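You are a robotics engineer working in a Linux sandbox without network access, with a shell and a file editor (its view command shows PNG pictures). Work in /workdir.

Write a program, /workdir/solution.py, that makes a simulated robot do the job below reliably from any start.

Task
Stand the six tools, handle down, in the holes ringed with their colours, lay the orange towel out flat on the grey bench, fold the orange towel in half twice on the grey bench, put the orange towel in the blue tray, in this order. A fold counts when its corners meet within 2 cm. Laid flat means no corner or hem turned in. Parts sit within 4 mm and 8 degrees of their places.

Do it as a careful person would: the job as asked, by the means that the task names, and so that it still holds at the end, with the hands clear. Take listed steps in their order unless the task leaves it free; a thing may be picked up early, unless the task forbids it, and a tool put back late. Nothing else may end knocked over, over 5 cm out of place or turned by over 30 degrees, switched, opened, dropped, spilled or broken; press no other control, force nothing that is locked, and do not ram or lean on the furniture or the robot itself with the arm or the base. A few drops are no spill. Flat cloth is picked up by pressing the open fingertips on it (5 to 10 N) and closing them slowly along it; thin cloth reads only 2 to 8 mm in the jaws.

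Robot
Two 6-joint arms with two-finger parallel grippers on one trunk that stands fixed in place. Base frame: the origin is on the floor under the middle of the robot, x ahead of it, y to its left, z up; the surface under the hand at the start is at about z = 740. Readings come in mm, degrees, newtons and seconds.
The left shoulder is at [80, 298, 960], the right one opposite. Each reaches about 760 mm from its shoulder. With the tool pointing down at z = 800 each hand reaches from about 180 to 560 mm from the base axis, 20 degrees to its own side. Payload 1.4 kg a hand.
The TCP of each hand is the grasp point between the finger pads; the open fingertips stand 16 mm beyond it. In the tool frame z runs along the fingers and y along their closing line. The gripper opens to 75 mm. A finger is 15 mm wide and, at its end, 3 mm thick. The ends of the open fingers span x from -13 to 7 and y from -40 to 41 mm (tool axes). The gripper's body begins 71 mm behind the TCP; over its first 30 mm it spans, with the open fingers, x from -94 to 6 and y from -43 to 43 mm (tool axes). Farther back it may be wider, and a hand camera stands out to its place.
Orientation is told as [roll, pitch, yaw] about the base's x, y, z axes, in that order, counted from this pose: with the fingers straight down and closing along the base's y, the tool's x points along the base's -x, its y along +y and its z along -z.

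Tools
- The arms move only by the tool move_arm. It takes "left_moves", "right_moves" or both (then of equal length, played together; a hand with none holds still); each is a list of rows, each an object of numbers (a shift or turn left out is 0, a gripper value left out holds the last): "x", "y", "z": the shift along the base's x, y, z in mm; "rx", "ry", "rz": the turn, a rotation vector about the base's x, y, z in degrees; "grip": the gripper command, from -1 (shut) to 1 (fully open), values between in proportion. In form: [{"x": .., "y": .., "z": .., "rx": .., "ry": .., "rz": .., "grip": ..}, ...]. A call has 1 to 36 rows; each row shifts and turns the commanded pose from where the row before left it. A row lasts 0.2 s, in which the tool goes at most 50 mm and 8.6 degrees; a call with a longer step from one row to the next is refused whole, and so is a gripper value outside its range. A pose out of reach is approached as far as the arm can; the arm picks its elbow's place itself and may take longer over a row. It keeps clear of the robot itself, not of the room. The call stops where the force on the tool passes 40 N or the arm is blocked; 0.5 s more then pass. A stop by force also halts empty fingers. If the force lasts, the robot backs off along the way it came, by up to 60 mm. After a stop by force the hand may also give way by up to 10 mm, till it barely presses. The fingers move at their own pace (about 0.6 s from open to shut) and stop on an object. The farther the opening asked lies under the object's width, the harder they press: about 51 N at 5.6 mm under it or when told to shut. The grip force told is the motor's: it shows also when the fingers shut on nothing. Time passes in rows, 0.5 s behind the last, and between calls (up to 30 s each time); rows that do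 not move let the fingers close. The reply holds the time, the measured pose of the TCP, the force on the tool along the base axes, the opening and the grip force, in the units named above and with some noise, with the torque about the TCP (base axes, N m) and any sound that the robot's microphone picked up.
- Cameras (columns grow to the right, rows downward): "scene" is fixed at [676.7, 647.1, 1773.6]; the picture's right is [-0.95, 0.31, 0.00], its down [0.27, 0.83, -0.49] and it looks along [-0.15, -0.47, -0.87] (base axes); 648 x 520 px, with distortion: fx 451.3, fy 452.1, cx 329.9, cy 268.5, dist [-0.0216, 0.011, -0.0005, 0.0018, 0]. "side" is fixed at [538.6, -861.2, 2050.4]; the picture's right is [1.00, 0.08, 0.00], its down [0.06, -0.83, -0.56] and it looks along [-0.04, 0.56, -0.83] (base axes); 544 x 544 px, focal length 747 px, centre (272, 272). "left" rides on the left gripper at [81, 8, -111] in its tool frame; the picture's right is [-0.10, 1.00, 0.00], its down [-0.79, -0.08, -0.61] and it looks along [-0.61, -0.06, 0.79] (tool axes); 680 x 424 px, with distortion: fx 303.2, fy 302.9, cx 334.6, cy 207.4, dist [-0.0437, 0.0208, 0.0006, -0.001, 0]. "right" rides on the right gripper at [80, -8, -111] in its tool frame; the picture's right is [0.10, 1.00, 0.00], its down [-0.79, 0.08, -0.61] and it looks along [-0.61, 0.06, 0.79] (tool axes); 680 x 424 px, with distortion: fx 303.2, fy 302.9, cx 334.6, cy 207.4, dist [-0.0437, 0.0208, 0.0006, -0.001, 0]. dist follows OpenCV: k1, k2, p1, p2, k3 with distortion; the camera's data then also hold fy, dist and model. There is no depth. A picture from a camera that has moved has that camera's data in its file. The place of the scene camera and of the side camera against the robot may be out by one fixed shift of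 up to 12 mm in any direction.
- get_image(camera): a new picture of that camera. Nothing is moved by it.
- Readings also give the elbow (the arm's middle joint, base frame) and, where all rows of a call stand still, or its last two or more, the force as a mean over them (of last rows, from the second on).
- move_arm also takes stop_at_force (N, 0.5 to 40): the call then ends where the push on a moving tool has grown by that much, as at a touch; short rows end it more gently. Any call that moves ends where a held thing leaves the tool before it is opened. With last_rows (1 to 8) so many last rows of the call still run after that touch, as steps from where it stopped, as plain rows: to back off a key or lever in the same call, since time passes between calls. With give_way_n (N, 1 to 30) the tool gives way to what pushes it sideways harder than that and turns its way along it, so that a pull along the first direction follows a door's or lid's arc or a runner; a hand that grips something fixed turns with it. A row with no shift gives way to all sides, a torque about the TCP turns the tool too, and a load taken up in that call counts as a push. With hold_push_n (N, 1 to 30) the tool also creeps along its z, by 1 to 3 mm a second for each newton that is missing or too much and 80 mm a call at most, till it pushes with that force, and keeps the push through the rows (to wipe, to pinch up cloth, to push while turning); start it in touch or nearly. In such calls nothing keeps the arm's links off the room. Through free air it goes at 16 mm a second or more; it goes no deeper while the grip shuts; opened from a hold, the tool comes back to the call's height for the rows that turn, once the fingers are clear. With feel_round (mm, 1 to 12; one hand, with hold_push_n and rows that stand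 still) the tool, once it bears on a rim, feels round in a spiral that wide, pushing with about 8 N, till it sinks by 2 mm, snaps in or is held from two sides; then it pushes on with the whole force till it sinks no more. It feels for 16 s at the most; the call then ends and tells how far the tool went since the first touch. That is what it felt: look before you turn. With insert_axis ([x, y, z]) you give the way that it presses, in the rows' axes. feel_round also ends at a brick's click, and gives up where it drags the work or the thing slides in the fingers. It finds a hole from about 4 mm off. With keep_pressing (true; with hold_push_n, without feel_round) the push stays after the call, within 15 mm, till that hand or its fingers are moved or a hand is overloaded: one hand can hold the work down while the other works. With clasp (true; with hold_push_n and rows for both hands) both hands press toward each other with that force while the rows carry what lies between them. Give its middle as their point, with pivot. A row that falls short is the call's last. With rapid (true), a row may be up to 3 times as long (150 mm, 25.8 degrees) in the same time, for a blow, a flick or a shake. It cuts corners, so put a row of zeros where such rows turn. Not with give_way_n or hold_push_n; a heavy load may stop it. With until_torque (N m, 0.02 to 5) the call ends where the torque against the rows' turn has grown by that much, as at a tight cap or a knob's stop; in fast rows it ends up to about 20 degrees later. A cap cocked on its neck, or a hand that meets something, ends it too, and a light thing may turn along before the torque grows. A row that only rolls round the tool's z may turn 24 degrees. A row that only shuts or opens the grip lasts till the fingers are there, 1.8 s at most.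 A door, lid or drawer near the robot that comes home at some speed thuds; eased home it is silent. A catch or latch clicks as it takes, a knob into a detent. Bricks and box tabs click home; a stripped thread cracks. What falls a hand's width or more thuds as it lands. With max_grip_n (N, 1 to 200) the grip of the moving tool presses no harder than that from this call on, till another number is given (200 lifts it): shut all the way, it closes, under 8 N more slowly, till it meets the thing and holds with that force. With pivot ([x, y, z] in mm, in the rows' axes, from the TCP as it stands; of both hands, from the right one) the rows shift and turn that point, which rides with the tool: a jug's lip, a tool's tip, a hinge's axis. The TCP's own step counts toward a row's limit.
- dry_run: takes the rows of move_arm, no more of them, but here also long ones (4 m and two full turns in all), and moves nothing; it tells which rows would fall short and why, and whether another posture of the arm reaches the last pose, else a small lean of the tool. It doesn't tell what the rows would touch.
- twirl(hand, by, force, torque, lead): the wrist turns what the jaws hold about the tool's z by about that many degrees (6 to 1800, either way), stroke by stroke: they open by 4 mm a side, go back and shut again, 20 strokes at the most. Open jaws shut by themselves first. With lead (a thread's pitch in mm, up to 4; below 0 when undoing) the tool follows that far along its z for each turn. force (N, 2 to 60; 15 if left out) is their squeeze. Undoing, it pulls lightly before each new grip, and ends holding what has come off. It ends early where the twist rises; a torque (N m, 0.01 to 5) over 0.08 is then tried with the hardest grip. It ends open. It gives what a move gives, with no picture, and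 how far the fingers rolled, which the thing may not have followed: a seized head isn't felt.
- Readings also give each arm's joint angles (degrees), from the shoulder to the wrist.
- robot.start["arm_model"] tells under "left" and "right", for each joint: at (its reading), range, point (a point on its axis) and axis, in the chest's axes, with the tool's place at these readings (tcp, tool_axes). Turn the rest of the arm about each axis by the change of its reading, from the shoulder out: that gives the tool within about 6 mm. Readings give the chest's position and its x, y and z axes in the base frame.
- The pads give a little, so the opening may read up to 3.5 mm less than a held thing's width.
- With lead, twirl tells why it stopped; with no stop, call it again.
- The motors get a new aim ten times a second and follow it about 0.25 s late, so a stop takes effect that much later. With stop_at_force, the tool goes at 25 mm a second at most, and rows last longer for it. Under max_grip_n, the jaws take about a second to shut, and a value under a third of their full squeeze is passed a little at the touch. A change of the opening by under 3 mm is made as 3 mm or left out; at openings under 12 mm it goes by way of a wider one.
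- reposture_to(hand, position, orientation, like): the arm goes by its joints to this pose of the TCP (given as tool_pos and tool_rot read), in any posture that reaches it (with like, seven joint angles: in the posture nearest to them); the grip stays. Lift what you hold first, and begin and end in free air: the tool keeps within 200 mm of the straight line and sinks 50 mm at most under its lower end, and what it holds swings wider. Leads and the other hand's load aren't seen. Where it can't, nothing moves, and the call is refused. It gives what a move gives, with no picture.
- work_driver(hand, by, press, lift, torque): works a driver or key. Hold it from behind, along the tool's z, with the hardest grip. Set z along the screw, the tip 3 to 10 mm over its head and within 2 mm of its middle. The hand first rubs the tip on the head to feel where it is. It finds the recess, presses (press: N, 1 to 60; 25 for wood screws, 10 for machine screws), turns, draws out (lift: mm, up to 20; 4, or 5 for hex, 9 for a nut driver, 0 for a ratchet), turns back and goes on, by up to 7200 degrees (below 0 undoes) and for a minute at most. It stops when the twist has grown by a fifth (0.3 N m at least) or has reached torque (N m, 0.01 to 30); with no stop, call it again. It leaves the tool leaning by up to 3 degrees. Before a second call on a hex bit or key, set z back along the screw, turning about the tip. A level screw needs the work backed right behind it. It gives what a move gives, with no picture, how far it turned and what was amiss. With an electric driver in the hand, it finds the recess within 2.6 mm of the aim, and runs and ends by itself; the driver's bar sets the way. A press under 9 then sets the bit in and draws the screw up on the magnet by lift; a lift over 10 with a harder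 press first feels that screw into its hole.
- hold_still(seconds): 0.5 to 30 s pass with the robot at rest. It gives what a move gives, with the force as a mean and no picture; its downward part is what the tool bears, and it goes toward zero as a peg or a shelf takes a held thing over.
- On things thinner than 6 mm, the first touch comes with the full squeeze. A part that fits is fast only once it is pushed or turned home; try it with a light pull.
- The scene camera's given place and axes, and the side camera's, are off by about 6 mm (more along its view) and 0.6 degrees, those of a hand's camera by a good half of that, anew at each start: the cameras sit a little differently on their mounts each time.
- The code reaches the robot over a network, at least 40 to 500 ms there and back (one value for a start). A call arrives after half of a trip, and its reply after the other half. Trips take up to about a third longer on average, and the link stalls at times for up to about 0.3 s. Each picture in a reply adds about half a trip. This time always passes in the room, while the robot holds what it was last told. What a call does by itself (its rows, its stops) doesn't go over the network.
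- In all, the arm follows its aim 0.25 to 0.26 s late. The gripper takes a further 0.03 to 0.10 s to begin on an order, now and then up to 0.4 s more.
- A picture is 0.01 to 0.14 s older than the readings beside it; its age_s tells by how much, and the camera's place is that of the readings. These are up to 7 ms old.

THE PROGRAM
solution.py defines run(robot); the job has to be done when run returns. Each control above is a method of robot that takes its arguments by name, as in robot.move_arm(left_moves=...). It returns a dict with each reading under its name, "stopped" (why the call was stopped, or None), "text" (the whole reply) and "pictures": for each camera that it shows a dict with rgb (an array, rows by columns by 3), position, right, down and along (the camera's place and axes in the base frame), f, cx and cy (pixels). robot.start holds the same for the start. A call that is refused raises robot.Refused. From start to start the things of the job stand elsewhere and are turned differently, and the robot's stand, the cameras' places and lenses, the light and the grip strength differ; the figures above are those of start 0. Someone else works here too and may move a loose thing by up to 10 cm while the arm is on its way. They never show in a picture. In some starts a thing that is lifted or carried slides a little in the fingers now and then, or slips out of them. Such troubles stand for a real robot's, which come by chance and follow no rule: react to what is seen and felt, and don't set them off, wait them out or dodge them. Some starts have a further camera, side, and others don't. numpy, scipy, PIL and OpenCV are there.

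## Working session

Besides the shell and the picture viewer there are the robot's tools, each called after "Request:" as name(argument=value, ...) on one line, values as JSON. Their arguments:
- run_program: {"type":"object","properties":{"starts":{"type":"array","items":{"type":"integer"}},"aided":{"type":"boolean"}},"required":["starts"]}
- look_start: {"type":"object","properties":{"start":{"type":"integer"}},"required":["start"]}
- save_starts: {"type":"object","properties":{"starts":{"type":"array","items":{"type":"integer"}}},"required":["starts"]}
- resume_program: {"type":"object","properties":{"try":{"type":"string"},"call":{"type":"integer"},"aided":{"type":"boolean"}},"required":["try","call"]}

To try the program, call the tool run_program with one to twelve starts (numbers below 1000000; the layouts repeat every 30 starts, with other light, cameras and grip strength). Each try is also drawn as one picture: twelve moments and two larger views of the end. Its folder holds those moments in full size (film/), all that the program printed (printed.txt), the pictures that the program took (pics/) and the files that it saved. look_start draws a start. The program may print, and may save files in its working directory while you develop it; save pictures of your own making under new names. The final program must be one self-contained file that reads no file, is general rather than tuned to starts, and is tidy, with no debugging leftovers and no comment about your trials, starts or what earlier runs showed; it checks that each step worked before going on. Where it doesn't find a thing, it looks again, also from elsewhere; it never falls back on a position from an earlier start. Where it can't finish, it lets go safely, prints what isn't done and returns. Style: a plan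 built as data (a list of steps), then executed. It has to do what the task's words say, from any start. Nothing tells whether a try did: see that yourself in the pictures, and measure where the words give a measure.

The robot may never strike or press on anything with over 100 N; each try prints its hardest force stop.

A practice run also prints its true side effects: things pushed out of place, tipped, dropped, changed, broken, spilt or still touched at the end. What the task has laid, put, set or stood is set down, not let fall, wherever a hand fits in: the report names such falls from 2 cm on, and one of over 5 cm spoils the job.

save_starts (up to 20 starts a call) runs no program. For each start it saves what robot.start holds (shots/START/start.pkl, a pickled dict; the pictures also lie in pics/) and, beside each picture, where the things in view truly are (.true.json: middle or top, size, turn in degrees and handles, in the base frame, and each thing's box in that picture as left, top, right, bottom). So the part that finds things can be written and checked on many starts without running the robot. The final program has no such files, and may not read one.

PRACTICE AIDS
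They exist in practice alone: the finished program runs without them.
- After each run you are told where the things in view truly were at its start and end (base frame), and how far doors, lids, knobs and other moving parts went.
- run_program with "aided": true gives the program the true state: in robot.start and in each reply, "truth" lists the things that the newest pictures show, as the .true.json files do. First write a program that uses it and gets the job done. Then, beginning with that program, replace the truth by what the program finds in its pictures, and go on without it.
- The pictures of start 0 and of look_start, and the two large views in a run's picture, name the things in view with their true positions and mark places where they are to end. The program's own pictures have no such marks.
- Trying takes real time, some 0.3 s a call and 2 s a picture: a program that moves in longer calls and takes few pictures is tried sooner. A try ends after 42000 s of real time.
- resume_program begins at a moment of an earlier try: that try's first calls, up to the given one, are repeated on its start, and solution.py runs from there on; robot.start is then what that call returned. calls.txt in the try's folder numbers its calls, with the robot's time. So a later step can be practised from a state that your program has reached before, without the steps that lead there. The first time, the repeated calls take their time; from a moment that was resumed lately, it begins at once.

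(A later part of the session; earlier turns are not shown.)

```bash
cd /workdir/dev; cat src/68_finding.py src/72_tray.py
```

```text
# ---------------------------------------------------------------- finding the towel and the tray

WHOLE_BENCH = (130, -640), (900, 480)
Tip = namedtuple('Tip', 'point inward flaw')
ROUNDED, SHAPELESS = 0.8, 1.0  # the flaws of a mere end of the outline, and of a place within it
BALL = np.vstack([box_corners(-np.ones(3), np.ones(3)) * 0.66, 1.15 * np.eye(3), -1.15 * np.eye(3)])


def disc(radius):
    return cv2.getStructuringElement(cv2.MORPH_ELLIPSE, (2 * int(radius) + 1,) * 2)


def grown(mask, radius):
    return cv2.dilate(mask.astype(np.uint8), disc(radius)) > 0


def largest_patch(mask):
    count, labels, stats, _ = cv2.connectedComponentsWithStats(mask.astype(np.uint8))
    return labels == 1 + stats[1:, cv2.CC_STAT_AREA].argmax() if count > 1 else mask


def over_area(view, low, high):
    """The pixels whose rays come down on this part of the bench."""
    height, width = view.free.shape
    ground = view.on_level(4.0 * np.stack(np.meshgrid(np.arange(width // 4), np.arange(height // 4)), -1) + 2, BENCH)[..., :2]
    inside = ((ground > low) & (ground < high)).all(-1)
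    return (cv2.resize(inside.astype(np.uint8), (width, height), interpolation=cv2.INTER_NEAREST) > 0) & (view.free > 0)


def patches_like(core, amount, least, alike, area):
    """The patches that reach into the area and have the least share of the core's amount of colour, against what lies around the core."""
    if core.sum() < 120:
        return np.zeros_like(core)
    full, around = np.median(amount[core]), np.percentile(amount[grown(core, 20) & ~grown(core, 4)], 35)
    mask = (amount > around + least * (full - around)) & alike
    mask = cv2.morphologyEx(cv2.morphologyEx(mask.astype(np.uint8), cv2.MORPH_OPEN, disc(1)), cv2.MORPH_CLOSE, disc(2))
    count, labels = cv2.connectedComponents(mask)
    strong = np.bincount(labels[area & (amount > 0.7 * full)], minlength=count)
    return (strong[labels] > 25 + 0.03 * np.bincount(labels.ravel())[labels]) & (mask > 0)


def mark_things(view):
    """Notes in the view which pixels show the towel and which the tray."""
    red, green, blue = cv2.GaussianBlur(view.rgb.astype(np.float32), (0, 0), 0.7).transpose(2, 0, 1)
    warmth, redness = (red - blue) / (red + green + blue + 15), (red - green) / (red - blue + 1e-3)
    area = over_area(view, (190, -420), (820, 330))
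    core = largest_patch(~grown(~(area & (warmth > 0.27) & (red > 45) & (abs(redness - 0.66) < 0.13)), 2))
    shade = np.median(redness[core]) if core.any() else 0
    view.towel = patches_like(core, warmth, 0.36, (redness > shade - 0.11) & (redness < shade + 0.32), area)
    area = over_area(view, WHOLE_BENCH[0], (900, 100))
    view.tray = patches_like(largest_patch(area & (warmth < -0.13) & (abs(redness - 0.45) < 0.25)), -warmth, 0.28, abs(redness - 0.45) < 0.5, area)


def look(scene, name):
    """A view with the towel and the tray marked in it, and all but the tray that may stand before them hidden."""
    view = scene.rig.look(name)
    middle, half = np.array(PLATFORM)
    parts = [box_corners((-60, y, 793), (middle[0] + half[0] + 6, y + 110, 868)) for y in range(-440, 440, 110)]
    for arm in scene.rig.arms.values():
        centres, radii = body_of(arm.side, arm.pose, arm.width)
        balls = [centre + (radius + 8) * BALL for centre, radius in zip([arm_base(arm.side), *centres[:9]], [50, *radii[:9]])]
        parts += [np.vstack(pair) for pair in zip(balls, balls[1:])]
        if arm.name != name:
            hand = gripper_parts(arm.width) + [box_corners((-30, -10, -190), (90, 10, -125))]
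            parts += [(arm.pose[0] + part[:, None] @ arm.pose[1].T + 7 * BALL).reshape(-1, 3) for part in hand]
    view.hide(parts)
    mark_things(view)
    view.hide([scene.stand.to_base(box_corners((STAND_X - 15, -100, 0), (STAND_X + 15, 100, STAND_TOP + TOOL_LENGTH - HOLE_DEPTH + 5)))])
    board = view.covered_by([scene.board.to_base(box_corners((-175, -115, 0), (175, 115, BOARD_TOP + 2))),
                             scene.board.to_base(box_corners((-174, -85, 0), (100, 85, 42))),
                             scene.stand.to_base(box_corners((STAND_X - 32, -109, 0), (STAND_X + 32, 109, STAND_TOP + 3)))])
    view.free[board & ~view.covered_by([scene.board.to_base(board_outline(5))])] = 0
    # the board shines orange beside the towel, so only a wide patch on it counts
    wide = cv2.morphologyEx(view.towel.astype(np.uint8), cv2.MORPH_OPEN, disc(min(22 * view.focal[0] / length(view.pose[0] - scene.board.pose[0]), 30)))
    view.towel &= ~board | (wide > 0)
    return view


def overview(scene, arms):
    """Views from the fixed cameras, and from these hands raised at their own sides."""
    middle = at_height(scene.workplace + [190, 0], BENCH)
    goals = {}
    for arm in arms:
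        R = hand_axes(-62 * arm.side, 8)
        goals[arm] = middle - 500 * R @ unit([-0.46, 0, 0.89]) - R @ arm.mount()[0], R
    travel(scene, goals, dict.fromkeys(arms, FULL_OPENING), rest=4)
    return [look(scene, name) for name in [arm.name for arm in arms] + list(scene.rig.fixed)]


def rim_of(view, mask, other):
    """Pixel places on the mask's outline where nothing else stands before it."""
    contours = cv2.findContours(mask.astype(np.uint8), cv2.RETR_EXTERNAL, cv2.CHAIN_APPROX_NONE)[0]
    uv = np.vstack([np.zeros((0, 2), int)] + [contour[::2, 0] for contour in contours])
    clear = cv2.erode(((view.free > 0) & ~other).astype(np.uint8), disc(3), borderValue=0)
    return uv[clear[uv[:, 1], uv[:, 0]] > 0] + 0.5


def rectangle(middle, yaw, half):
    """Corners, counter-clockwise from the one that is near and left at yaw 0."""
    return middle[:2] + np.array([[-1, 1], [-1, -1], [1, -1], [1, 1]]) * half @ rz(yaw)[:2, :2].T


def frame_yaw(corners):
    """The heading of a rectangle's sides, within a quarter turn of the base's x."""
    return wrap(heading(corners[2] + corners[3] - corners[0] - corners[1]), 180)


def sizes_of(corners):
    """The lengths of the near, right, far and left side."""
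    return length(np.roll(corners, -1, 0) - corners)


def outside_sides(corners, points):
    """How far each point lies outside each side of a convex outline."""
    sides = unit(np.roll(corners, -1, 0) - corners)
    normals = sides[:, ::-1] * [1, -1]
    return points[..., :2] @ normals.T - (corners * normals).sum(1)


def fit_slab(rims, corners, heights, firmness):
    """Fits the four corners of a slab that lies on the bench to its rims, given as pairs of a view and pixel places.

    heights gives its height at each side, and firmness how well it keeps its shape.
    Also tells what length of each side was seen, and how much of the rims near it agrees."""
    grounds = [np.vstack([view.on_level(uv, BENCH + z)[:, :2] for view, uv in rims if len(uv)] + [np.zeros((0, 2))]) for z in (1, 31)]
    first = corners - corners.mean(0)

    def misses(corners):
        low, high = (outside_sides(corners, ground) for ground in grounds)
        return np.minimum(low, low + (high - low) * (np.array(heights) - 1) / 30)

    def misfit(x, near, scale, guess):
        corners = x[3:].reshape(4, 2) + x[:2] + first @ rz(x[2])[:2, :2].T
        miss = misses(corners)[near].max(1) / scale
        return np.concatenate([np.sign(miss) * np.sqrt(np.log1p(miss ** 2)), (x[:3] - guess) / [25, 25, 8], x[3:] * firmness])

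    x = np.concatenate([corners.mean(0), np.zeros(9)])
    guess = x[:3].copy()
    for scale in (10, 4, 2):
        near = abs(misses(corners).max(1)) < 4 * scale
        x = least_squares(misfit, x, args=(near, scale, guess), max_nfev=20).x
        corners = x[3:].reshape(4, 2) + x[:2] + first @ rz(x[2])[:2, :2].T
    miss = misses(corners)
    agree = abs(miss.max(1)) < 6
    seen = [8.0 * len(np.unique(grounds[0][agree & (miss.argmax(1) == k)] @ unit(corners[(k + 1) % 4] - corners[k]) // 8)) for k in range(4)]
    return corners, np.array(seen), agree.sum() / max((abs(miss.max(1)) < 45).sum(), 1)


def creases_in(view):
    """The pixels of the towel at which its shading changes sharply: at ridges, and at hems that lie on it."""
    inner = cv2.erode((view.towel & (view.free > 0)).astype(np.uint8), disc(3), borderValue=0).astype(np.float32)
    level = np.log(view.rgb.astype(np.float32).sum(2) + 10)
    fine, coarse = (cv2.GaussianBlur(level * inner, (0, 0), s) / (cv2.GaussianBlur(inner, (0, 0), s) + 1e-6) for s in (1.5, 4.5))
    return abs(fine - coarse) * inner > 0.06


class Footprint:
    """Where on a level the views show a thing, and where they show that there is none of it.

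    Unknown things may stand before the fixed cameras, so these count only where no hand sees the bench."""

    def __init__(self, views, masks, z):
        self.plan = plan = Plan(*WHOLE_BENCH, 2.0)
        shown, self.bare, self.creased, settled = np.zeros((4, *plan.shape), bool)
        for view, mask in sorted(zip(views, masks), key=lambda pair: pair[0].name not in SIDES):
            here = plan.lay(view, mask.astype(np.float32), z) > 0.5
            clear = plan.lay(view, view.free * ~grown(view.towel & ~mask, 2), z) > 0.99
            shown |= here
            if view.name in SIDES:
                self.creased |= plan.lay(view, creases_in(view).astype(np.float32), z) > 0.5
                self.bare |= clear & ~here
                settled |= clear
            else:
                self.bare |= clear & ~here & ~settled
        covered = shown & ~self.bare
        self.covered = covered & largest_patch(grown(cv2.erode(covered.astype(np.uint8), disc(3)), 11))
        self.cells = plan.xy[self.covered]
        self.area = len(self.cells) * plan.cell ** 2

    def creased_within(self, corners, margin):
        """The creased area that lies more than the margin inside an outline."""
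        return (outside_sides(corners, self.plan.xy[self.creased]).max(1) < -margin).sum() * self.plan.cell ** 2

    def lack_at(self, corners):
        """How far each corner lies out on the bare bench."""
        return cdist(corners, self.plan.xy[~self.bare]).min(1)

    def end_toward(self, outward, near=None):
        """The middle of the outline's end in a heading, as a tip; near restricts it to the surroundings of a point."""
        cells = self.cells if near is None else self.cells[length(self.cells - near[:2]) < 130]
        if len(cells) < 100:
            raise Failure('the towel is not in view')
        out = cells @ along(outward)[:2]
        middle = cells[out > out.max() - 14].mean(0)
        point = cells[(length(cells - middle) - 0.9 * out).argmin()]
        return Tip(at_height(point, BENCH), heading(cells[length(cells - point) < 40].mean(0) - point), ROUNDED)

    def tip_near(self, point, within):
        return min((tip for tip in self.tips() if length(tip.point - point) < within), key=lambda tip: length(tip.point - point), default=None)

    def box(self):
        """The least rectangle about the thing, or None."""
        if len(self.cells) < 1000:
            return None
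        middle, size, yaw = cv2.minAreaRect(self.cells.astype(np.float32))
        return rectangle(np.array(middle), wrap(yaw, 90), np.array(size if abs(wrap(yaw, 180)) < 45 else size[::-1]) / 2)

    def tips(self):
        """The outline's tips, each as its place, the heading into the cloth, and how unlike a free square corner it is."""
        plan, rim = self.plan, self.covered & grown(self.bare, 1)
        filled = self.covered + 0.5 * (~self.covered & ~self.bare)
        near, far = (cv2.filter2D(filled, -1, disc(r / plan.cell) / disc(r / plan.cell).sum()) for r in (20, 46))
        share = np.where(rim, near + far, 9) / 2
        found = []
        while share.min() < 0.41 and len(found) < 8:
            cell = np.unravel_index(share.argmin(), share.shape)
            away = plan.xy - plan.xy[cell]
            distance = length(away)
            share[distance < 36] = 9
            tip = self.covered & (distance < 44)
            flaw = abs(near[cell] - 0.27) + abs(far[cell] - 0.26) + 0.4 * self.creased[tip].mean()
            if tip.sum() > 0.09 * (distance < 44).sum():
                found.append(Tip(at_height(plan.xy[cell], BENCH), heading(away[tip].mean(0)), flaw))
        return found


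def towel_footprint(views, z=BENCH + 4):
    return Footprint(views, [view.towel for view in views], z)


def fit_towel(views, corners, heights, firmness=0.1):
    return fit_slab([(view, rim_of(view, view.towel, view.tray)) for view in views if view.name in SIDES], corners, heights, firmness)


def fit_tray(scene, views):
    """Takes the tray's place from the views if they show it; tells whether they do."""
    rims = [(view, rim_of(view, view.tray, view.towel)) for view in views]
    guesses = [(scene.tray.pose[0], scene.tray.yaw)] if scene.tray else []
    box = Footprint(views, [view.tray for view in views], BENCH + TRAY_TOP / 2).box()
    if box is not None:
        guesses += [(box.mean(0), heading(box[3] - box[0]) + quarter) for quarter in (0, 90)]
    for middle, yaw in guesses:
        corners, seen, share = fit_slab(rims, rectangle(middle, yaw, TRAY_HALF), [TRAY_TOP] * 4, 0.6)
        LOG('   tray', ''.join(view.name[0] for view in views), corners.mean(0), heading(corners[3] - corners[0]), seen, share)
        if share > 0.65 and seen[::2].sum() > 70 and seen[1::2].sum() > 70:
            scene.tray = Tray(level_pose(corners.mean(0), frame_yaw(corners)))
            return True
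    return False


# ---------------------------------------------------------------- making room between the board and the tray

WALL_OPENING = 40.0


def find_tray(scene, views):
    """Finds the tray in the views or, failing that, from several places of the right hand."""
    for xy in ((450, -320), (330, -300), (560, -330), (450, -150), (450, -480), None):
        if fit_tray(scene, views):
            return
        views = [look(scene, 'right')] if xy and look_at(scene.rig, scene.rig.right, at_height(xy, BENCH), 430) else []
    raise Failure('the tray is not in view')


def wall_grip(scene, goal, towel):
    """The hand's pose, in the tray's frame, that takes a wall clear of the towel and can take it to the goal."""
    tray, arm, options = scene.tray, scene.rig.right, []
    for normal, (out, half) in zip((0, 90, 180, 270), (TRAY_HALF, TRAY_HALF[::-1]) * 2):
        for s in np.arange(-120, 121, 20):
            point = (out - TRAY_WALL / 2) * along(normal) + s * along(normal + 90)
            near_towel = (length(towel.cells - tray.to_base(point)[:2]) < 45).any()
            options += [(0.15 * abs(s) + 0.6 * abs(lean) + 15 * (normal % 180 == 0) + 100 * near_towel, tips_at(point + 13 * UP, hand_axes(normal + yaw, lean)))
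                        for yaw in (-90, 90) for lean in (0, 10, 20, 30, -10) if abs(s) < half - 25]
    for _, grip in sorted(options, key=lambda option: option[0]):
        poses = [raised(chain(frame, grip), lift) for frame in (tray.pose, goal) for lift in (0, 70)]
        if all(arm.slack(pose) > SLACK_WANTED for pose in poses) and all(scene.room(arm, pose, WALL_OPENING, but=tray) > 12 for pose in poses):
            return grip
    raise Failure('the hand cannot get at the tray')


def shift_tray(scene, goal, towel):
    """Slides the tray by its wall to the goal."""
    rig, arm, before = scene.rig, scene.rig.right, scene.tray.pose
    grip = wall_grip(scene, goal, towel)
    travel(scene, {arm: raised(scene.tray.placed(grip), 70)}, {arm: WALL_OPENING}, rest=4)
    view = look(scene, 'right')
    DUMP('wall', [view])
    if not fit_tray(scene, [view]) or length(scene.tray.pose[0] - before[0]) > 20:
        raise Failure('the tray has moved')
    tray = scene.tray
    rig.move({arm: [raised(tray.placed(grip), 30)]}, speed=90, rest=2)
    rig.settle({arm: raised(tray.placed(grip), 30)}, 2.5, tries=2)
    rig.move({arm: [tray.placed(grip)]}, speed=50, rest=2)
    rig.grip([arm], [26, 13, 0], rest=2)
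    LOG('  wall', arm.width, grip[0], goal[0], arm.force)
    if 0.8 < arm.width < 9:
        held = chain(undo(arm.pose), tray.pose)
        rig.move({arm: [raised(chain(goal, undo(held)), 2)]}, speed=60, rest=3)
        moved = chain(arm.pose, held)
        scene.tray = Tray(level_pose(moved[0], heading(moved[1][:, 0])))
        scene.tray_moved += np.append(moved[0][:2] - tray.pose[0][:2], wrap(scene.tray.yaw - tray.yaw))
    let_go(scene, {arm: [2 * UP, 70 * UP]}, 30)


def plan_workplace(scene):
    """Chooses where the towel is to lie; returns where the tray has to go for that, or None."""
    board, tray = scene.board.to_base(board_outline()), scene.tray
    left, right = min(board[:, 1].min(), scene.stand.to_base(box_corners((STAND_X - 27, -110, 0), (STAND_X + 27, 110, 0)))[:, 1].min()), tray.corners[:, 1].max()
    half = TOWEL_WIDTH / 2
    y = min(left - half - 28, max(right + half + 62, 0))
    scene.workplace = np.array([np.clip(min(board[:, 0].min(), tray.corners[:, 0].min()) + 8, 245, 262), y])
    LOG('workplace', scene.workplace, left, right)
    if right > y - half - 45:
        return level_pose((tray.pose[0][0], min(y - half - 62 - TRAY_HALF[1], tray.pose[0][1])), 0)
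    return None


def make_room(scene):
    """Sees to it that the towel has room to lie flat; returns fresh views of the bench."""
    rig = scene.rig
    for _ in range(4):
        views = overview(scene, [rig.left, rig.right])
        DUMP('over', views)
        find_tray(scene, views[1:3])
        goal = plan_workplace(scene)
        if goal is None:
            return views
        try:
            shift_tray(scene, goal, towel_footprint(views))
        except Failure as failure:
            LOG('TROUBLE', failure)
    raise Failure('the tray leaves no room for the towel')


def return_tray(scene):
    """Puts the tray back if it had to make much room."""
    rig = scene.rig
    for _ in range(4):
        if length(scene.tray_moved[:2]) < 20 and abs(scene.tray_moved[2]) < 10:
            return
        views = overview(scene, [rig.right])
        find_tray(scene, views[:2])
        try:
            shift_tray(scene, level_pose(scene.tray.pose[0][:2] - scene.tray_moved[:2], scene.tray.yaw - scene.tray_moved[2]), towel_footprint(views, BENCH + 15))
        except Failure as failure:
            LOG('TROUBLE', failure)
    raise Failure('the tray is not back in its place')
```

```bash
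cd /workdir/dev; cat src/74_flatten.py; cat src/90_plan.py t6.py
```

```text
# ---------------------------------------------------------------- laying the towel flat
# Hung by one corner, the towel shows the opposite one; held by both and trailed, it shows the other two.
# Held by a hem and trailed, it lays the opposite hem out clean. Places are given against the workplace.

EDGE_INSET = TIP_DEPTH / np.sqrt(2)
# Throws: how far out and how high the hands are, row by row. They swing the hanging towel out and drop it, so that its end cannot tuck under.
THROW_END = (168, 490), (202, 497), (278, 500), (320, 500), (318, 495), (280, 460), (247, 396), (220, 325), (197, 290)
THROW_FLAPS = (330, 290), (283, 275), (243, 252), (208, 220), (173, 187), (138, 155), (100, 120)
THROW_NEAR = {2: ((298, 422), (290, 431), (216, 427), (138, 434), (135, 435), (188, 371), (209, 297), (216, 236), (222, 213)),
              3: ((290, 420), (230, 424), (160, 432), (140, 428), (145, 415), (170, 375), (190, 305), (215, 235), (240, 200))}
THROW_FAR = {3: ((180, 420), (235, 426), (320, 432), (375, 430), (375, 420), (345, 385), (310, 315), (275, 245), (230, 195), (195, 170)),
             4: ((180, 420), (235, 426), (320, 432), (380, 428), (360, 405), (305, 350), (250, 280), (205, 215), (180, 170)),
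             6: ((176, 417), (224, 429), (306, 429), (385, 435), (383, 425), (327, 364), (308, 288), (256, 230), (215, 195))}
HEM_SPAN = 250.0  # between hands that hold a short hem taut by its corners


def pick_up(scene, footprint):
    """Takes the towel by its best tip or, failing that, by its middle; returns the hand that has it."""
    rig, middle = scene.rig, at_height(footprint.cells.mean(0), BENCH)
    for tips in ([footprint.end_toward(a) for a in range(0, 360, 45)] + footprint.tips(), [Tip(middle, a, SHAPELESS) for a in range(0, 360, 90)]):
        options = [(tip_pose(scene, arm, tip)[0] + 400 * tip.flaw - 0.6 * length(tip.point - middle) + 60 * (arm is rig.left), arm, tip)
                   for tip in tips for arm in (rig.right, rig.left)]
        _, arm, tip = min(options, key=lambda option: option[0])
        try:
            take_tip(scene, arm, tip)
            return arm
        except Failure as failure:
            LOG('TROUBLE', failure, CORNERS())
            put_down(scene, [arm])
            travel(scene, {arm: rest_pose(arm)})
    raise Failure('neither hand gets hold of the towel')


def throw(scene, ways, rows):
    """Plays a throw; ways turns its rows into the hands' ways."""
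    draw(scene, ways(rows[:1]), speed=110, rest=6)
    LOG('  hang', *[arm.width for arm in scene.rig.arms.values()], CORNERS())
    t = _STATE['t']
    draw(scene, ways(rows[1:]), speed=None)
    LOG('  thrown', _STATE['t'] - t, len(rows), *[tips_of(arm.pose) - at_height(scene.workplace, BENCH) for arm in ways(rows)], CORNERS())


def side_by_side(scene, y, gap, inward, rows):
    """Both hands' ways through these distances and heights; the cloth runs from the right hand in the inward heading, and mirrored from the left."""
    return {arm: [((x, y + arm.side * gap / 2, height), -inward * arm.side) for x, height in rows] for arm in scene.rig.arms.values()}


def stretch(scene):
    """Lifts the towel with both hands and draws them apart until it is taut; returns how far apart they are then."""
    def span():
        return length(tips_of(scene.rig.left.pose) - tips_of(scene.rig.right.pose))

    draw(scene, side_by_side(scene, -25, np.clip(span(), 215, 380), 90, [(200, 200), (270, 300)]), rest=0)
    for gap in (285, 380, 470):
        if gap > span() + 30:
            draw(scene, side_by_side(scene, -25, gap, 90, [(270, 300)]), speed=70, rest=2)
            LOG('  stretch', gap, span(), *[x for arm in scene.rig.arms.values() for x in (arm.width, arm.force)], CORNERS())
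            if span() < gap - 18:
                break
    return span()


def trail(scene, arm):
    """Lets the towel hang from one hand and trails it on the bench; returns its end."""
    other, inward = scene.rig.other(arm), -40 * arm.side

    def ways(rows):
        return {arm: [(np.array([25, 170 * arm.side, height]) + out * along(inward), inward) for out, height in rows]}

    travel(scene, {other: rest_pose(other)}, rest=0)
    draw(scene, ways([(230, 250), (THROW_END[0][0], 440)]), speed=150, rest=0)
    throw(scene, ways, THROW_END)
    draw(scene, ways([(0, 190)]))
    views = overview(scene, [other])
    DUMP('trail', views)
    end = towel_footprint(views).end_toward(inward)
    LOG('  trail', tips_of(arm.pose), *end, length((end.point - tips_of(arm.pose))[:2]), CORNERS())
    return end


def take_diagonal(scene, footprint):
    """Takes the towel by a tip, and then by its end, hand over hand, until they hold opposite corners; returns how far apart these are."""
    arm = pick_up(scene, footprint)
    for _ in range(4):
        other = scene.rig.other(arm)
        take_tip(scene, other, trail(scene, arm))
        span = stretch(scene)
        if span > 385:
            return span
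        let_go(scene, {arm: [np.array([0, -10 * arm.side, 0]), np.array([0, 50 * arm.side, 50])]}, 50)
        arm = other
    raise Failure('the towel does not hang out')


def trade_corner(scene, span):
    """Trails the towel by its diagonal; the hand that is farther from the free corner then takes that one, which puts a short hem between the hands."""
    rig, middle = scene.rig, at_height((scene.workplace[0] + 240, 0), BENCH)
    throw(scene, partial(side_by_side, scene, -25, span - 8, 90), THROW_FLAPS)
    draw(scene, side_by_side(scene, -scene.workplace[1], span - 15, 90, [(25, 75)]), speed=110, rest=3)
    views = [look(scene, name) for name in [*SIDES, *rig.fixed]]
    DUMP('tips', views)
    footprint = towel_footprint(views)
    tips = [tip for tip in footprint.tips() if length(tip.point - middle) < 170] + [footprint.end_toward(0, middle)]
    tip = min(tips, key=lambda tip: 400 * tip.flaw - tip.point[0])
    arm = max(rig.arms.values(), key=lambda arm: length(tips_of(arm.pose) - tip.point))
    LOG('  flaps', arm.name, [(t.point[:2].astype(int).tolist(), round(float(t.flaw), 2)) for t in tips], CORNERS())
    put_down(scene, [arm])
    take_tip(scene, arm, tip)


def near_hem(scene, footprint):
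    """The left and the right tip of a short hem that lies toward the robot and in reach, or None."""
    rig, found = scene.rig, []
    tips = [tip for tip in footprint.tips() if tip.flaw < 0.4] + [footprint.end_toward(a) for a in (135, -135)]
    for left in tips:
        for right in tips:
            span, run = length(left.point - right.point), heading(right.point - left.point)
            angles = wrap(np.array([left.inward - run, run + 180 - right.inward]))
            if 235 < span < 325 and abs(wrap(run + 90)) < 40 and abs(angles - 45).max() < 40:
                cost = max(tip_pose(scene, rig.left, left)[0], tip_pose(scene, rig.right, right)[0])
                LOG('  hem', left.point, right.point, span, angles, left.flaw, right.flaw, cost, footprint.area)
                found += [(left.flaw + right.flaw - span / 500, left, right)] * bool(cost < 150)
    return min(found, key=lambda hem: hem[0])[1:] if found and footprint.area > 0.55 * TOWEL_LENGTH * TOWEL_WIDTH else None


def lay_near(scene, inward):
    """Throws the towel toward the robot by the held hem, so that the other hem lies clean and near."""
    ways = partial(side_by_side, scene, -25, HEM_SPAN, inward)
    for k in VAR['rng'].permutation([2, 3]):
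        draw(scene, ways([(230, 200), (THROW_NEAR[k][0][0], 380)]), rest=0)
        throw(scene, ways, THROW_NEAR[k])
        draw(scene, ways([(335, 190), (335, 35)]))
        DUMP('away%d' % k, [look(scene, 'scene')])
        LOG('  AWAY', k, scene.workplace, CORNERS())
    let_go(scene, dict.fromkeys(scene.rig.arms.values(), [8 * UP, 110 * UP]), 50)


def lay_far(scene):
    """Throws the towel out by the held hem, and draws it flat toward the robot."""
    ways = partial(side_by_side, scene, -4, HEM_SPAN, 20)
    for n, k in enumerate([*VAR['rng'].permutation([3, 4, 6]), *VAR['rng'].permutation([3, 4, 6])]):
        draw(scene, ways([(171, 200), (THROW_FAR[k][0][0], 380)]), rest=0)
        throw(scene, ways, THROW_FAR[k])
        draw(scene, side_by_side(scene, -4, HEM_SPAN, 45, [(EDGE_INSET + 55, 45), (EDGE_INSET, 10)]), speed=90, rest=2)
        DUMP('toward%d' % k, [look(scene, 'scene')])
        LOG('  TOWARD', k, scene.workplace, CORNERS(), TRUTH('orange towel') and TRUTH('orange towel').get('top_z'))
        if n >= 2 - 2 * VAR.get('thrown', 0) and np.sort(TOWEL()[:, 0])[2] - scene.workplace[0] > 402:
            break
    VAR['thrown'] = 1
    let_go(scene, {arm: [np.array([-3, 3 * arm.side, 6]), np.array([-12, 12 * arm.side, 70])] for arm in scene.rig.arms.values()}, 40)


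def lies_flat(scene, views):
    """Whether the towel lies flat, and on the workplace."""
    return lies_as(FLAT, scene, views) and length(scene.towel[:2].mean(0) - scene.workplace) < 45 and abs(frame_yaw(scene.towel)) < 10


def lay_flat(scene):
    """Spreads the towel out on the workplace, whatever state it is in.

    A near hem is thrown out; if that does not do, the towel is turned end for end, and at last taken up anew."""
    arms, hems = list(scene.rig.arms.values()), 0
    for _ in range(16):
        views = make_room(scene)
        if lies_flat(scene, views):
            return
        LOG('UNFLAT', REPORT())
        if _STATE['t'] > VAR.get('until', 1e9): break
        footprint = towel_footprint(views)
        hem = near_hem(scene, footprint) if hems < 7 else None
        hems = hems + 1 if hem else 0
        try:
            if not hem:
                trade_corner(scene, take_diagonal(scene, footprint))
                lay_near(scene, 160)
            elif all([take_tip(scene, arm, tip) for arm, tip in zip(arms, hem)]) and hems % 4:
                lay_far(scene)
            else:
                lay_near(scene, 20)
        except Failure as failure:
            print('Taking the towel up again: %s.' % failure)
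            LOG('TROUBLE', failure, CORNERS())
            put_down(scene, arms)
    raise Failure('it does not come to lie flat')


# ---------------------------------------------------------------- the plan
# A step's check, if it has one, tells from fresh views of the bench whether its result holds.

Step = namedtuple('Step', 'name action check tries')


def build_plan(scene):
    """The tools from the middle of the board outward, then the towel."""
    colours = sorted(COLOURS, key=lambda colour: abs(NOTCH_X[scene.board.notches[colour]] + 12))
    return [Step('stand the %s tool in its hole' % colour, partial(stand_tool, colour=colour), None, 1) for colour in colours] + [
        Step('lay the towel flat', lay_flat, lies_flat, 6),
        Step('fold the towel in half', fold_once, partial(lies_as, HALVED), 6),
        Step('fold the towel in half again', fold_again, partial(lies_as, QUARTERED), 5),
        Step('put the towel in the tray', put_in_tray, lies_in_tray, 4),
        Step('put the tray back', return_tray, None, 1)]


def execute(scene, plan):
    """Works through the plan, going back as far as a failed step has undone earlier ones; returns the steps left undone."""
    arms, used, k = list(scene.rig.arms.values()), dict.fromkeys(plan, 0), 0
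    while k < len(plan) and used[plan[k]] < plan[k].tries:
        step = plan[k]
        used[step] += 1
        LOG('STEP', step.name)
        try:
            step.action(scene)
            worked = True
        except Failure as failure:
            print('Could not %s: %s.' % (step.name, failure))
            LOG('TROUBLE', failure, CORNERS())
            worked = False
        if not step.check:
            k += worked
            continue
        put_down(scene, arms)
        views = overview(scene, arms)
        DUMP('after', views)
        if worked and step.check(scene, views):
            LOG('DONE', step.name, REPORT())
            CHECKPOINT(step.name, scene)
            k += 1
        else:
            LOG('NOT DONE', step.name, REPORT())
            if _STATE['t'] > VAR.get('until', 1e9): return plan[k:]
            while plan[k - 1].check and not (used[step] % 3 and plan[k - 1].check(scene, views)):
                k -= 1
    return plan[k:]
def run(robot):
    robot = Spy(robot)
    scene = Scene(robot); rig = scene.rig
    survey(scene)
    scene.stand.filled = set(COLOURS); scene.board.lying = {}
    withdraw(rig)
    CHECKPOINT('surveyed', scene)
    r = np.random.default_rng(int(abs(robot.start['left_tool_pos'][0] * 10 + robot.start['right_tool_pos'][1] * 1000)))
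    VAR.update(until=560, rng=r, hemshift=18)
    LOG(VAR)
    left = execute(scene, [Step('', lambda s: 0, None, 1)] + build_plan(scene)[6:])
    LOG('LEFT', [s.name for s in left])
```

```bash
cd /workdir/dev; cat src/76_fold.py devlib.py
```

```text
# ---------------------------------------------------------------- folding the towel
# A state of the towel: its height at the near, right, far and left side, and the bounds of its length (along x) and width.

State = namedtuple('State', 'heights least most margin')
FLAT = State((LAYER,) * 4, (398, 285), (430, 312), 0)
HALVED = State((12, 16, 12, 12), (285, 190), (325, 218), 65)
QUARTERED = State((22, 26, 22, 22), (132, 185), (168, 222), 60)

HEM_OPENING, HEM_DEPTH = 54.0, 42.0
# A fold: the state before it, how far apart the hands take the hem and how hard they press, the length that is laid over,
# how far before the other hem the fingers stop, and by how much the upper layer is shifted toward the right hand.
Fold = namedtuple('Fold', 'state gap force radius short shift')
FIRST_FOLD = Fold(FLAT, 256.0, 4.0, 168.0, 38.0, 8.0)  # the second fold's thickness uses the shift up
SECOND_FOLD = Fold(HALVED, 162.0, 8.0, 117.0, 33.0, 0.0)
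THROW_ACROSS = {0: ((40, 392), (-45, 350), (-175, 200)),
                7: ((45, 387), (-10, 380), (-62, 355), (-108, 326), (-158, 287), (-186, 256), (-192, 238)),
                8: ((45, 395), (-10, 392), (-70, 368), (-110, 325), (-150, 285), (-180, 255), (-195, 240))}


def lies_as(state, scene, views):
    """Whether the towel lies as a full, smooth rectangle of this state's size; notes its corners."""
    footprint = towel_footprint(views, BENCH + np.mean(state.heights) / 2)
    box = footprint.box()
    if box is None:
        return False
    scene.towel, seen, share = fit_towel(views, box, state.heights, 0.08)
    sizes = sizes_of(scene.towel).reshape(2, 2)[:, ::-1]
    lack, creased = footprint.lack_at(scene.towel), footprint.creased_within(scene.towel, state.margin)
    LOG('  slab', scene.towel.astype(int).tolist(), sizes.ravel().round(), share, 'lack', lack, 'creased', creased, CORNERS())
    return (sizes > state.least).all() and (sizes < state.most).all() and share > 0.75 and lack.max() < 8 + max(state.heights) and creased < 400


def point_on(corners, side, share):
    """The point on the bench that lies this share along a side."""
    return at_height(corners[side] + share * (corners[(side + 1) % 4] - corners[side]), BENCH)


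def grips_by_sight(scene, arms, state, grip_for, opening):
    """Takes hands over their grips on the towel; returns the grips as each hand's own picture places them."""
    travel(scene, {arm: raised(grip_for(arm, scene.towel), 85) for arm in arms}, dict.fromkeys(arms, opening), rest=4)
    grips = {}
    for arm in arms:
        view = look(scene, arm.name)
        DUMP('hover', [view])
        corners, seen, share = fit_towel([view], scene.towel, state.heights, 0.15)
        grips[arm] = grip_for(arm, corners)
        LOG('  sight', arm.name, (corners - scene.towel).round().tolist(), seen, share, arm.slack(grips[arm]), scene.room(arm, grips[arm], opening))
        if share < 0.55 or seen.sum() < 150 or length(corners - scene.towel).max() > 28:
            raise Failure('the towel has moved')
        if arm.slack(grips[arm]) < 0 or scene.room(arm, grips[arm], opening) < 3:
            raise Failure('the %s hand cannot get at the towel' % arm.name)
    return grips


def beside_middle(corners, side, offset):
    """The point on a side that lies this far from its middle, counter-clockwise."""
    return point_on(corners, side, 0.5 + offset / sizes_of(corners)[side])


def take_hem(scene, fold, axes):
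    """Pinches the towel's near hem with both hands; returns the middle between them and the heading across the hem."""
    def grip_for(arm, corners):
        ahead = heading(corners[1] - corners[0]) + 90
        return tips_at(beside_middle(corners, 0, -arm.side * fold.gap / 2) + (HEM_DEPTH - HEM_OPENING / 2) * along(ahead), axes(arm, ahead, -3))

    grips = grips_by_sight(scene, scene.rig.arms.values(), fold.state, grip_for, HEM_OPENING)
    ahead = heading(scene.towel[1] - scene.towel[0]) + 90
    shift = VAR.get('hemshift', 0) * (fold is SECOND_FOLD) * along(ahead)
    pinch(scene.rig, {arm: (pose, shift) for arm, pose in grips.items()}, HEM_OPENING, fold.force)
    return np.mean([tips_of(pose) for pose in grips.values()], 0) + shift, ahead


def carry_hem(scene, fold, axes, way, speed=120.0, rest=4):
    """Takes the middle of the held hem through points, each with the heading across the hem."""
    carry_cloth(scene, {arm: [(middle + arm.side * (fold.gap / 2 + 3) * along(ahead + 90), axes(arm, ahead)) for middle, ahead in way]
                        for arm in scene.rig.arms.values()}, speed, rest)


def sight_hem(scene, fold, arm, middle, ahead):
    """The last strip of what lies on the bench ahead of the hands, as this hand sees it; None if its hem does not lie clean."""
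    view = look(scene, arm.name)
    DUMP('apex', [view])
    footprint, width = towel_footprint([view]), sizes_of(scene.towel)[2]
    forth, across = ((footprint.cells - middle[:2]) @ rz(ahead)[:2, :2]).T
    if (abs(across) < width / 2).sum() < 500:
        return None
    strip = rectangle(middle + (np.percentile(forth[abs(across) < width / 2], 99) - 30) * along(ahead), ahead, (30, width / 2))
    corners, seen, share = fit_towel([view], strip, fold.state.heights, 0.12)
    lack, creased = footprint.lack_at(corners[2:]), footprint.creased_within(corners, 0.5 * fold.state.margin)
    LOG('  apex', arm.name, arm.width, corners[2:].round().tolist(), (corners - strip)[2:].round().tolist(), seen, share, 'lack', lack, 'creased', creased, CORNERS())
    return corners if seen[2] > 60 and lack.max() < 14 + max(fold.state.heights) else None


def lay_over(scene, fold, axes, middle, ahead, roll):
    """With half of the towel hanging from the hands, lays the held hem onto the other one; tells whether that one lay clean."""
    strips = {arm: sight_hem(scene, fold, arm, middle, ahead) for arm in scene.rig.arms.values()}
    if any(strip is None for strip in strips.values()):
        return False
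    ahead = np.mean([ahead + wrap(heading(strip[3] - strip[2]) - 90 - ahead) for strip in strips.values()])
    forth, r = along(ahead), fold.radius
    ends = {arm: beside_middle(strip, 2, arm.side * fold.gap / 2 - fold.shift) - (fold.short - 0.6 * arm.side * fold.shift) * forth for arm, strip in strips.items()}
    way = (0.84 * r, 1.02 * r, 0), (0.4 * r, 0.55 * r, roll), (0, 10 + fold.state.heights[0], roll)
    carry_cloth(scene, {arm: [(end - s * forth + z * UP, axes(arm, ahead, tilt)) for s, z, tilt in way] for arm, end in ends.items()}, speed=90, rest=3)
    LOG('  down', *[x for arm in ends for x in (tips_of(arm.pose) - ends[arm], arm.width)], CORNERS())
    let_go(scene, dict.fromkeys(ends, [12 * forth + 10 * UP, 35 * forth + 18 * UP, 45 * forth + 80 * UP]), 50)
    return True


def fold_once(scene):
    """Lifts the towel by its near hem, turns it a quarter, lays half of it down from left to right and the rest over that."""
    def axes(arm, ahead, roll=0.0):
        swerve, leans = (0, (5, -5)) if arm is scene.rig.left else (max(8 + y / 4, 0), (-9, 5))
        return turn(roll * along(ahead + 90)) @ hand_axes(ahead - 90 + swerve, np.interp(ahead, (0, 90), leans))

    fold, (x, y) = FIRST_FOLD, scene.workplace
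    start, ahead = take_hem(scene, fold, axes)
    over, hem = np.array([x + 160, y, BENCH]), np.array([x + 160, np.clip(10, y + 62, y + 100), BENCH])
    carry_hem(scene, fold, axes, [(start + [10, 0, 70], ahead), (over + [-30, 0, 300], 0), (over + 405 * UP, 0), (over + 405 * UP, 90)], speed=140, rest=0)
    for n, k in enumerate([*VAR['rng'].permutation([0, 7, 8]), 7, 8, 7, 8]):
        way = [(hem + [0, s, z], 90) for s, z in THROW_ACROSS[k]]
        carry_hem(scene, fold, axes, [(hem + [0, 0, 405], 90), way[0]], rest=8)
        LOG('  hang', CORNERS())
        carry_hem(scene, fold, axes, way[1:], speed=None if k else 110, rest=0)
        apex = hem + [0, -198, fold.radius]
        LOG('  landed', hem, CORNERS())
        carry_hem(scene, fold, axes, [(hem + [0, -210, 250], 90)], speed=90)
        strip = sight_hem(scene, fold, scene.rig.left, apex, 90)
        out = [None] if strip is None else (strip[[3, 2], 1] - hem[1] + 210).round().tolist()
        true = TOWEL()[TOWEL()[:, 2].argsort()[:2]]; true = true[true[:, 0].argsort()]
        LOG('  SIDE', k, out, (true[:, 1] - hem[1] + 210).round(), (true[:, 2] - 740).round(), (true[:, 0] - hem[0]).round())
        if n < 2 or None in out or min(true[:, 1] - hem[1] + 210 - out) < -14:
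            continue
        carry_hem(scene, fold, axes, [(apex, 90)], speed=110)
        if lay_over(scene, fold, axes, apex, 90, 0):
            return
    raise Failure('the far hem does not lie clean')


def fold_again(scene):
    """Takes the near end of the halved towel and lays it over onto the far one."""
    def axes(arm, ahead, roll=0.0):
        return turn(roll * along(ahead + 90)) @ hand_axes(ahead - 90 * arm.side, 21)

    fold = SECOND_FOLD
    start, ahead = take_hem(scene, fold, axes)
    apex = start + np.clip(scene.workplace[0] + 10 - start[0], -70, 10) * along(ahead) + 122 * UP
    carry_hem(scene, fold, axes, [(start + 60 * UP, ahead), (apex, ahead)], speed=110)
    if not lay_over(scene, fold, axes, apex, ahead, 15):
        raise Failure('the far hem does not lie clean')


# ---------------------------------------------------------------- putting the towel in the tray

PACKET_OPENING, PACKET_DEPTH = 60.0, 45.0


def put_in_tray(scene):
    """Takes the folded towel by its closed right side and lays it into the tray from the left."""
    rig, arm = scene.rig, scene.rig.right

    def grip_for(arm, corners):
        ahead = heading(corners[2] - corners[1])
        return tips_at(point_on(corners, 1, 0.5) + (PACKET_DEPTH - PACKET_OPENING / 2) * along(ahead + 90) + 2 * UP, hand_axes(ahead, 10, 6))

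    find_tray(scene, [look(scene, name) for name in ['right', *rig.fixed]])
    grips = grips_by_sight(scene, [arm], QUARTERED, grip_for, PACKET_OPENING)
    pinch(rig, {arm: (grips[arm], np.zeros(3))}, PACKET_OPENING, 8.0)
    tips, R = tips_of(arm.pose), hand_axes(yaw_of(arm.pose[1]), 10)
    high = VAR.get('high', 105)
    carry_cloth(scene, {arm: [(tips + [0, 20, 60], R), (tips + [0, 35 + (high - 105) * 0.5, high], R)]}, speed=100, rest=3)
    views = [look(scene, name) for name in ['right', *rig.fixed]]
    DUMP('lifted', views)
    fit_tray(scene, views)
    LOG('  lifted', arm.width, CORNERS())
    x = np.clip(scene.tray.to_local(tips)[0], -40, 40)
    way = ((190, 105), (50, 105), (5, 90), (-64, 42), (-86, 16)) if high < 150 else ((190, high), (125, high), (85, 150), (-40, 40), (-66, 16))
    carry_cloth(scene, {arm: [(scene.tray.to_base([x, y, z]), hand_axes(scene.tray.yaw, 10)) for y, z in way]}, speed=100, rest=2)
    LOG('  in', arm.width, scene.tray.to_local(tips_of(arm.pose)), CORNERS())
    let_go(scene, {arm: [10 * UP, 100 * UP]}, 50)


def lies_in_tray(scene, views):
    """Whether the towel lies within the tray's walls, as seen from above."""
    find_tray(scene, views[1:3])
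    look_at(scene.rig, scene.rig.right, scene.tray.pose[0], 400)
    views = [look(scene, 'right')]
    DUMP('intray', views)
    fit_tray(scene, views)
    cells = towel_footprint(views, BENCH + TRAY_TOP).cells
    beyond = outside_sides(scene.tray.corners, cells).max(1)
    LOG('  in tray', len(cells) * 4, len(cells) and np.percentile(beyond, 99.5), scene.tray.pose[0], scene.tray.yaw, CORNERS())
    return 22000 < len(cells) * 4 < 42000 and np.percentile(beyond, 99.5) < 4


# ======== development helpers (not part of the final program)
import copy, os, pickle, time, traceback
np.set_printoptions(precision=1, suppress=True, linewidth=220)
_STATE = dict(t=0.0, calls=0, truth={}, n=0)
def LOG(*a):
    with open('log.txt', 'a') as f:
        print('%6.1f #%d' % (_STATE['t'], _STATE['calls']), *[round(float(x), 2) if isinstance(x, (float, np.floating)) else x for x in a], file=f)
def SAVE(name, image):
    _STATE['n'] += 1
    cv2.imwrite('d%03d_%s.png' % (_STATE['n'], name), np.ascontiguousarray(image[..., ::-1]) if image.ndim == 3 else image)
def DUMP(name, thing):
    _STATE['n'] += 1
    pickle.dump(thing, open('d%03d_%s.pkl' % (_STATE['n'], name), 'wb'))
def TRUTH(name):
    return _STATE['truth'].get(name)
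def ALIAS():
    import sys, types
    m = types.ModuleType('<run_path>'); m.__dict__.update(globals()); sys.modules['<run_path>'] = m
def _slim(self):
    d = dict(self.__dict__); d.pop('lab', None); d['free'] = d['free'].astype(np.uint8); return d
def _fat(self, d):
    self.__dict__.update(d); self.free = self.free.astype(np.float32); self.lab = cv2.cvtColor(self.rgb.astype(np.float32) / 255, cv2.COLOR_RGB2Lab)
View.__getstate__, View.__setstate__ = _slim, _fat
class Spy:
    def __init__(self, robot):
        ALIAS()
        self._r = robot; self.start = robot.start; self.Refused = robot.Refused
        self._see(robot.start)
    def _see(self, r):
        _STATE['t'] = r.get('t', _STATE['t'])
        for o in r.get('truth', []):
            if 'top' in o: _STATE.setdefault('places', {})[o['name']] = o
            if 'centre' in o: _STATE['truth'][o['name']] = o
        odd = {k: v for k, v in r.items() if not any(s in k for s in ('tool_', 'ft_force', 'torque', 'gripper_', 'joint angles', 'elbow', 'chest', 'truth', 'pictures', 'text', 'arm_model', 'joints allow', 'mean force', 'taken', 'stops so far', 'stopped in')) and k != 't' and v}
        if odd: LOG('  REPLY', odd)
    def __getattr__(self, name):
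        def call(**k):
            r = getattr(self._r, name)(**k)
            _STATE['calls'] += 1
            self._see(r)
            return r
        return call
def CHECKPOINT(tag, scene, *things):
    robot, scene.rig.robot = scene.rig.robot, None
    pickle.dump((scene, things), open('cp_%d.pkl' % _STATE['calls'], 'wb'))
    scene.rig.robot = robot
    LOG('checkpoint', tag)
def RESTORE(robot, path):
    scene, things = pickle.load(open(path, 'rb'))
    scene.rig.robot = robot
    if getattr(scene, 'tray', None) is None:
        scene.tray = None
    _STATE['calls'] = int(path.split('_')[-1][:-4])
    return (scene, *things)
def TOWEL():
    o = TRUTH('orange towel')
    return np.array(o['own_corners'])
def SNAP(rig, tag, names=None):
    views = [rig.look(n) for n in (names or rig.fixed)]
    DUMP(tag, views)
    o = TRUTH('orange towel') or {}
    LOG('SNAP', _STATE['n'], tag, np.array(o.get('own_corners', [])).astype(int).tolist(), o.get('lies_open'), o.get('top_z'), {k: v for k, v in o.items() if k not in ('name', 'centre', 'corners', 'own_corners', 'lies_open', 'top_z', 'box')})
    return views
def TRUE_TRAY(scene):
    o = TRUTH('blue tray') or _STATE['places']['blue tray']
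    scene.tray = Tray(level_pose(o.get('centre', o.get('top')), wrap(o['yaw'] + 90, 180)))
def P(*a): return np.array(a, float)
def two(rig, a, b, Ra, Rb):
    return {rig.left: (np.array(a, float), Ra), rig.right: (np.array(b, float), Rb)}
def go(rig, *steps, **k):
    LOG('   slack', [[round(a.slack(p)) for a, p in poses.items()] for poses in steps])
    rig.move({a: [poses[a] for poses in steps] for a in steps[0]}, **k)
def VARIANT(base, variants):
    "the variant for this try, by the number of its folder"
    import glob
    n = max(int(os.path.basename(d)[:3]) for d in glob.glob('/workdir/runs/[0-9]*'))
    LOG('VARIANT', n, os.getcwd(), variants[(n - base) % len(variants)])
    return variants[(n - base) % len(variants)]
def CORNERS():
    o = TRUTH('orange towel') or {}
    return '| %s %s' % (str(np.array(o.get('own_corners', [])).astype(int).tolist()).replace(' ', ''), o.get('lies_open'))
VAR = {}
def REPORT():
    o = TRUTH('orange towel'); t = TRUTH('blue tray')
    if not o: return ''
    c = np.array(o['own_corners']); d = cdist(c[:, :2], c[:, :2]); order = c[:, 2].argsort()
    return 'open %s top %s pairs %s by height %s tray %s' % (o.get('lies_open'), o.get('top_z'), d[np.triu_indices(4, 1)].round(), (c[order] - c[order[0]] * [1, 1, 0]).astype(int).tolist(), t and (t['centre'], t['yaw']))
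def AUTORESTORE(robot):
    import glob, re
    best = (1e9, None)
    for log in glob.glob('/workdir/runs/*/log.txt'):
        for t, n in re.findall(r'([\d.]+) #(\d+) checkpoint', open(log).read()):
            path = os.path.dirname(log) + '/cp_%s.pkl' % n
            if abs(float(t) - robot.start['t']) < 1.5 and os.path.exists(path):
                s, _ = pickle.load(open(path, 'rb'))
                d = sum(length(forward(a.side, a.q)[0] - robot.start[a.name + '_tool_pos']) for a in s.rig.arms.values()) + abs(float(t) - robot.start['t'])
                best = min(best, (d, path))
    out = RESTORE(robot, best[1])
    LOG('restored', best)
    for a in out[0].rig.arms.values():
        a.adrift = False; a.read(robot.start)
    return out
```

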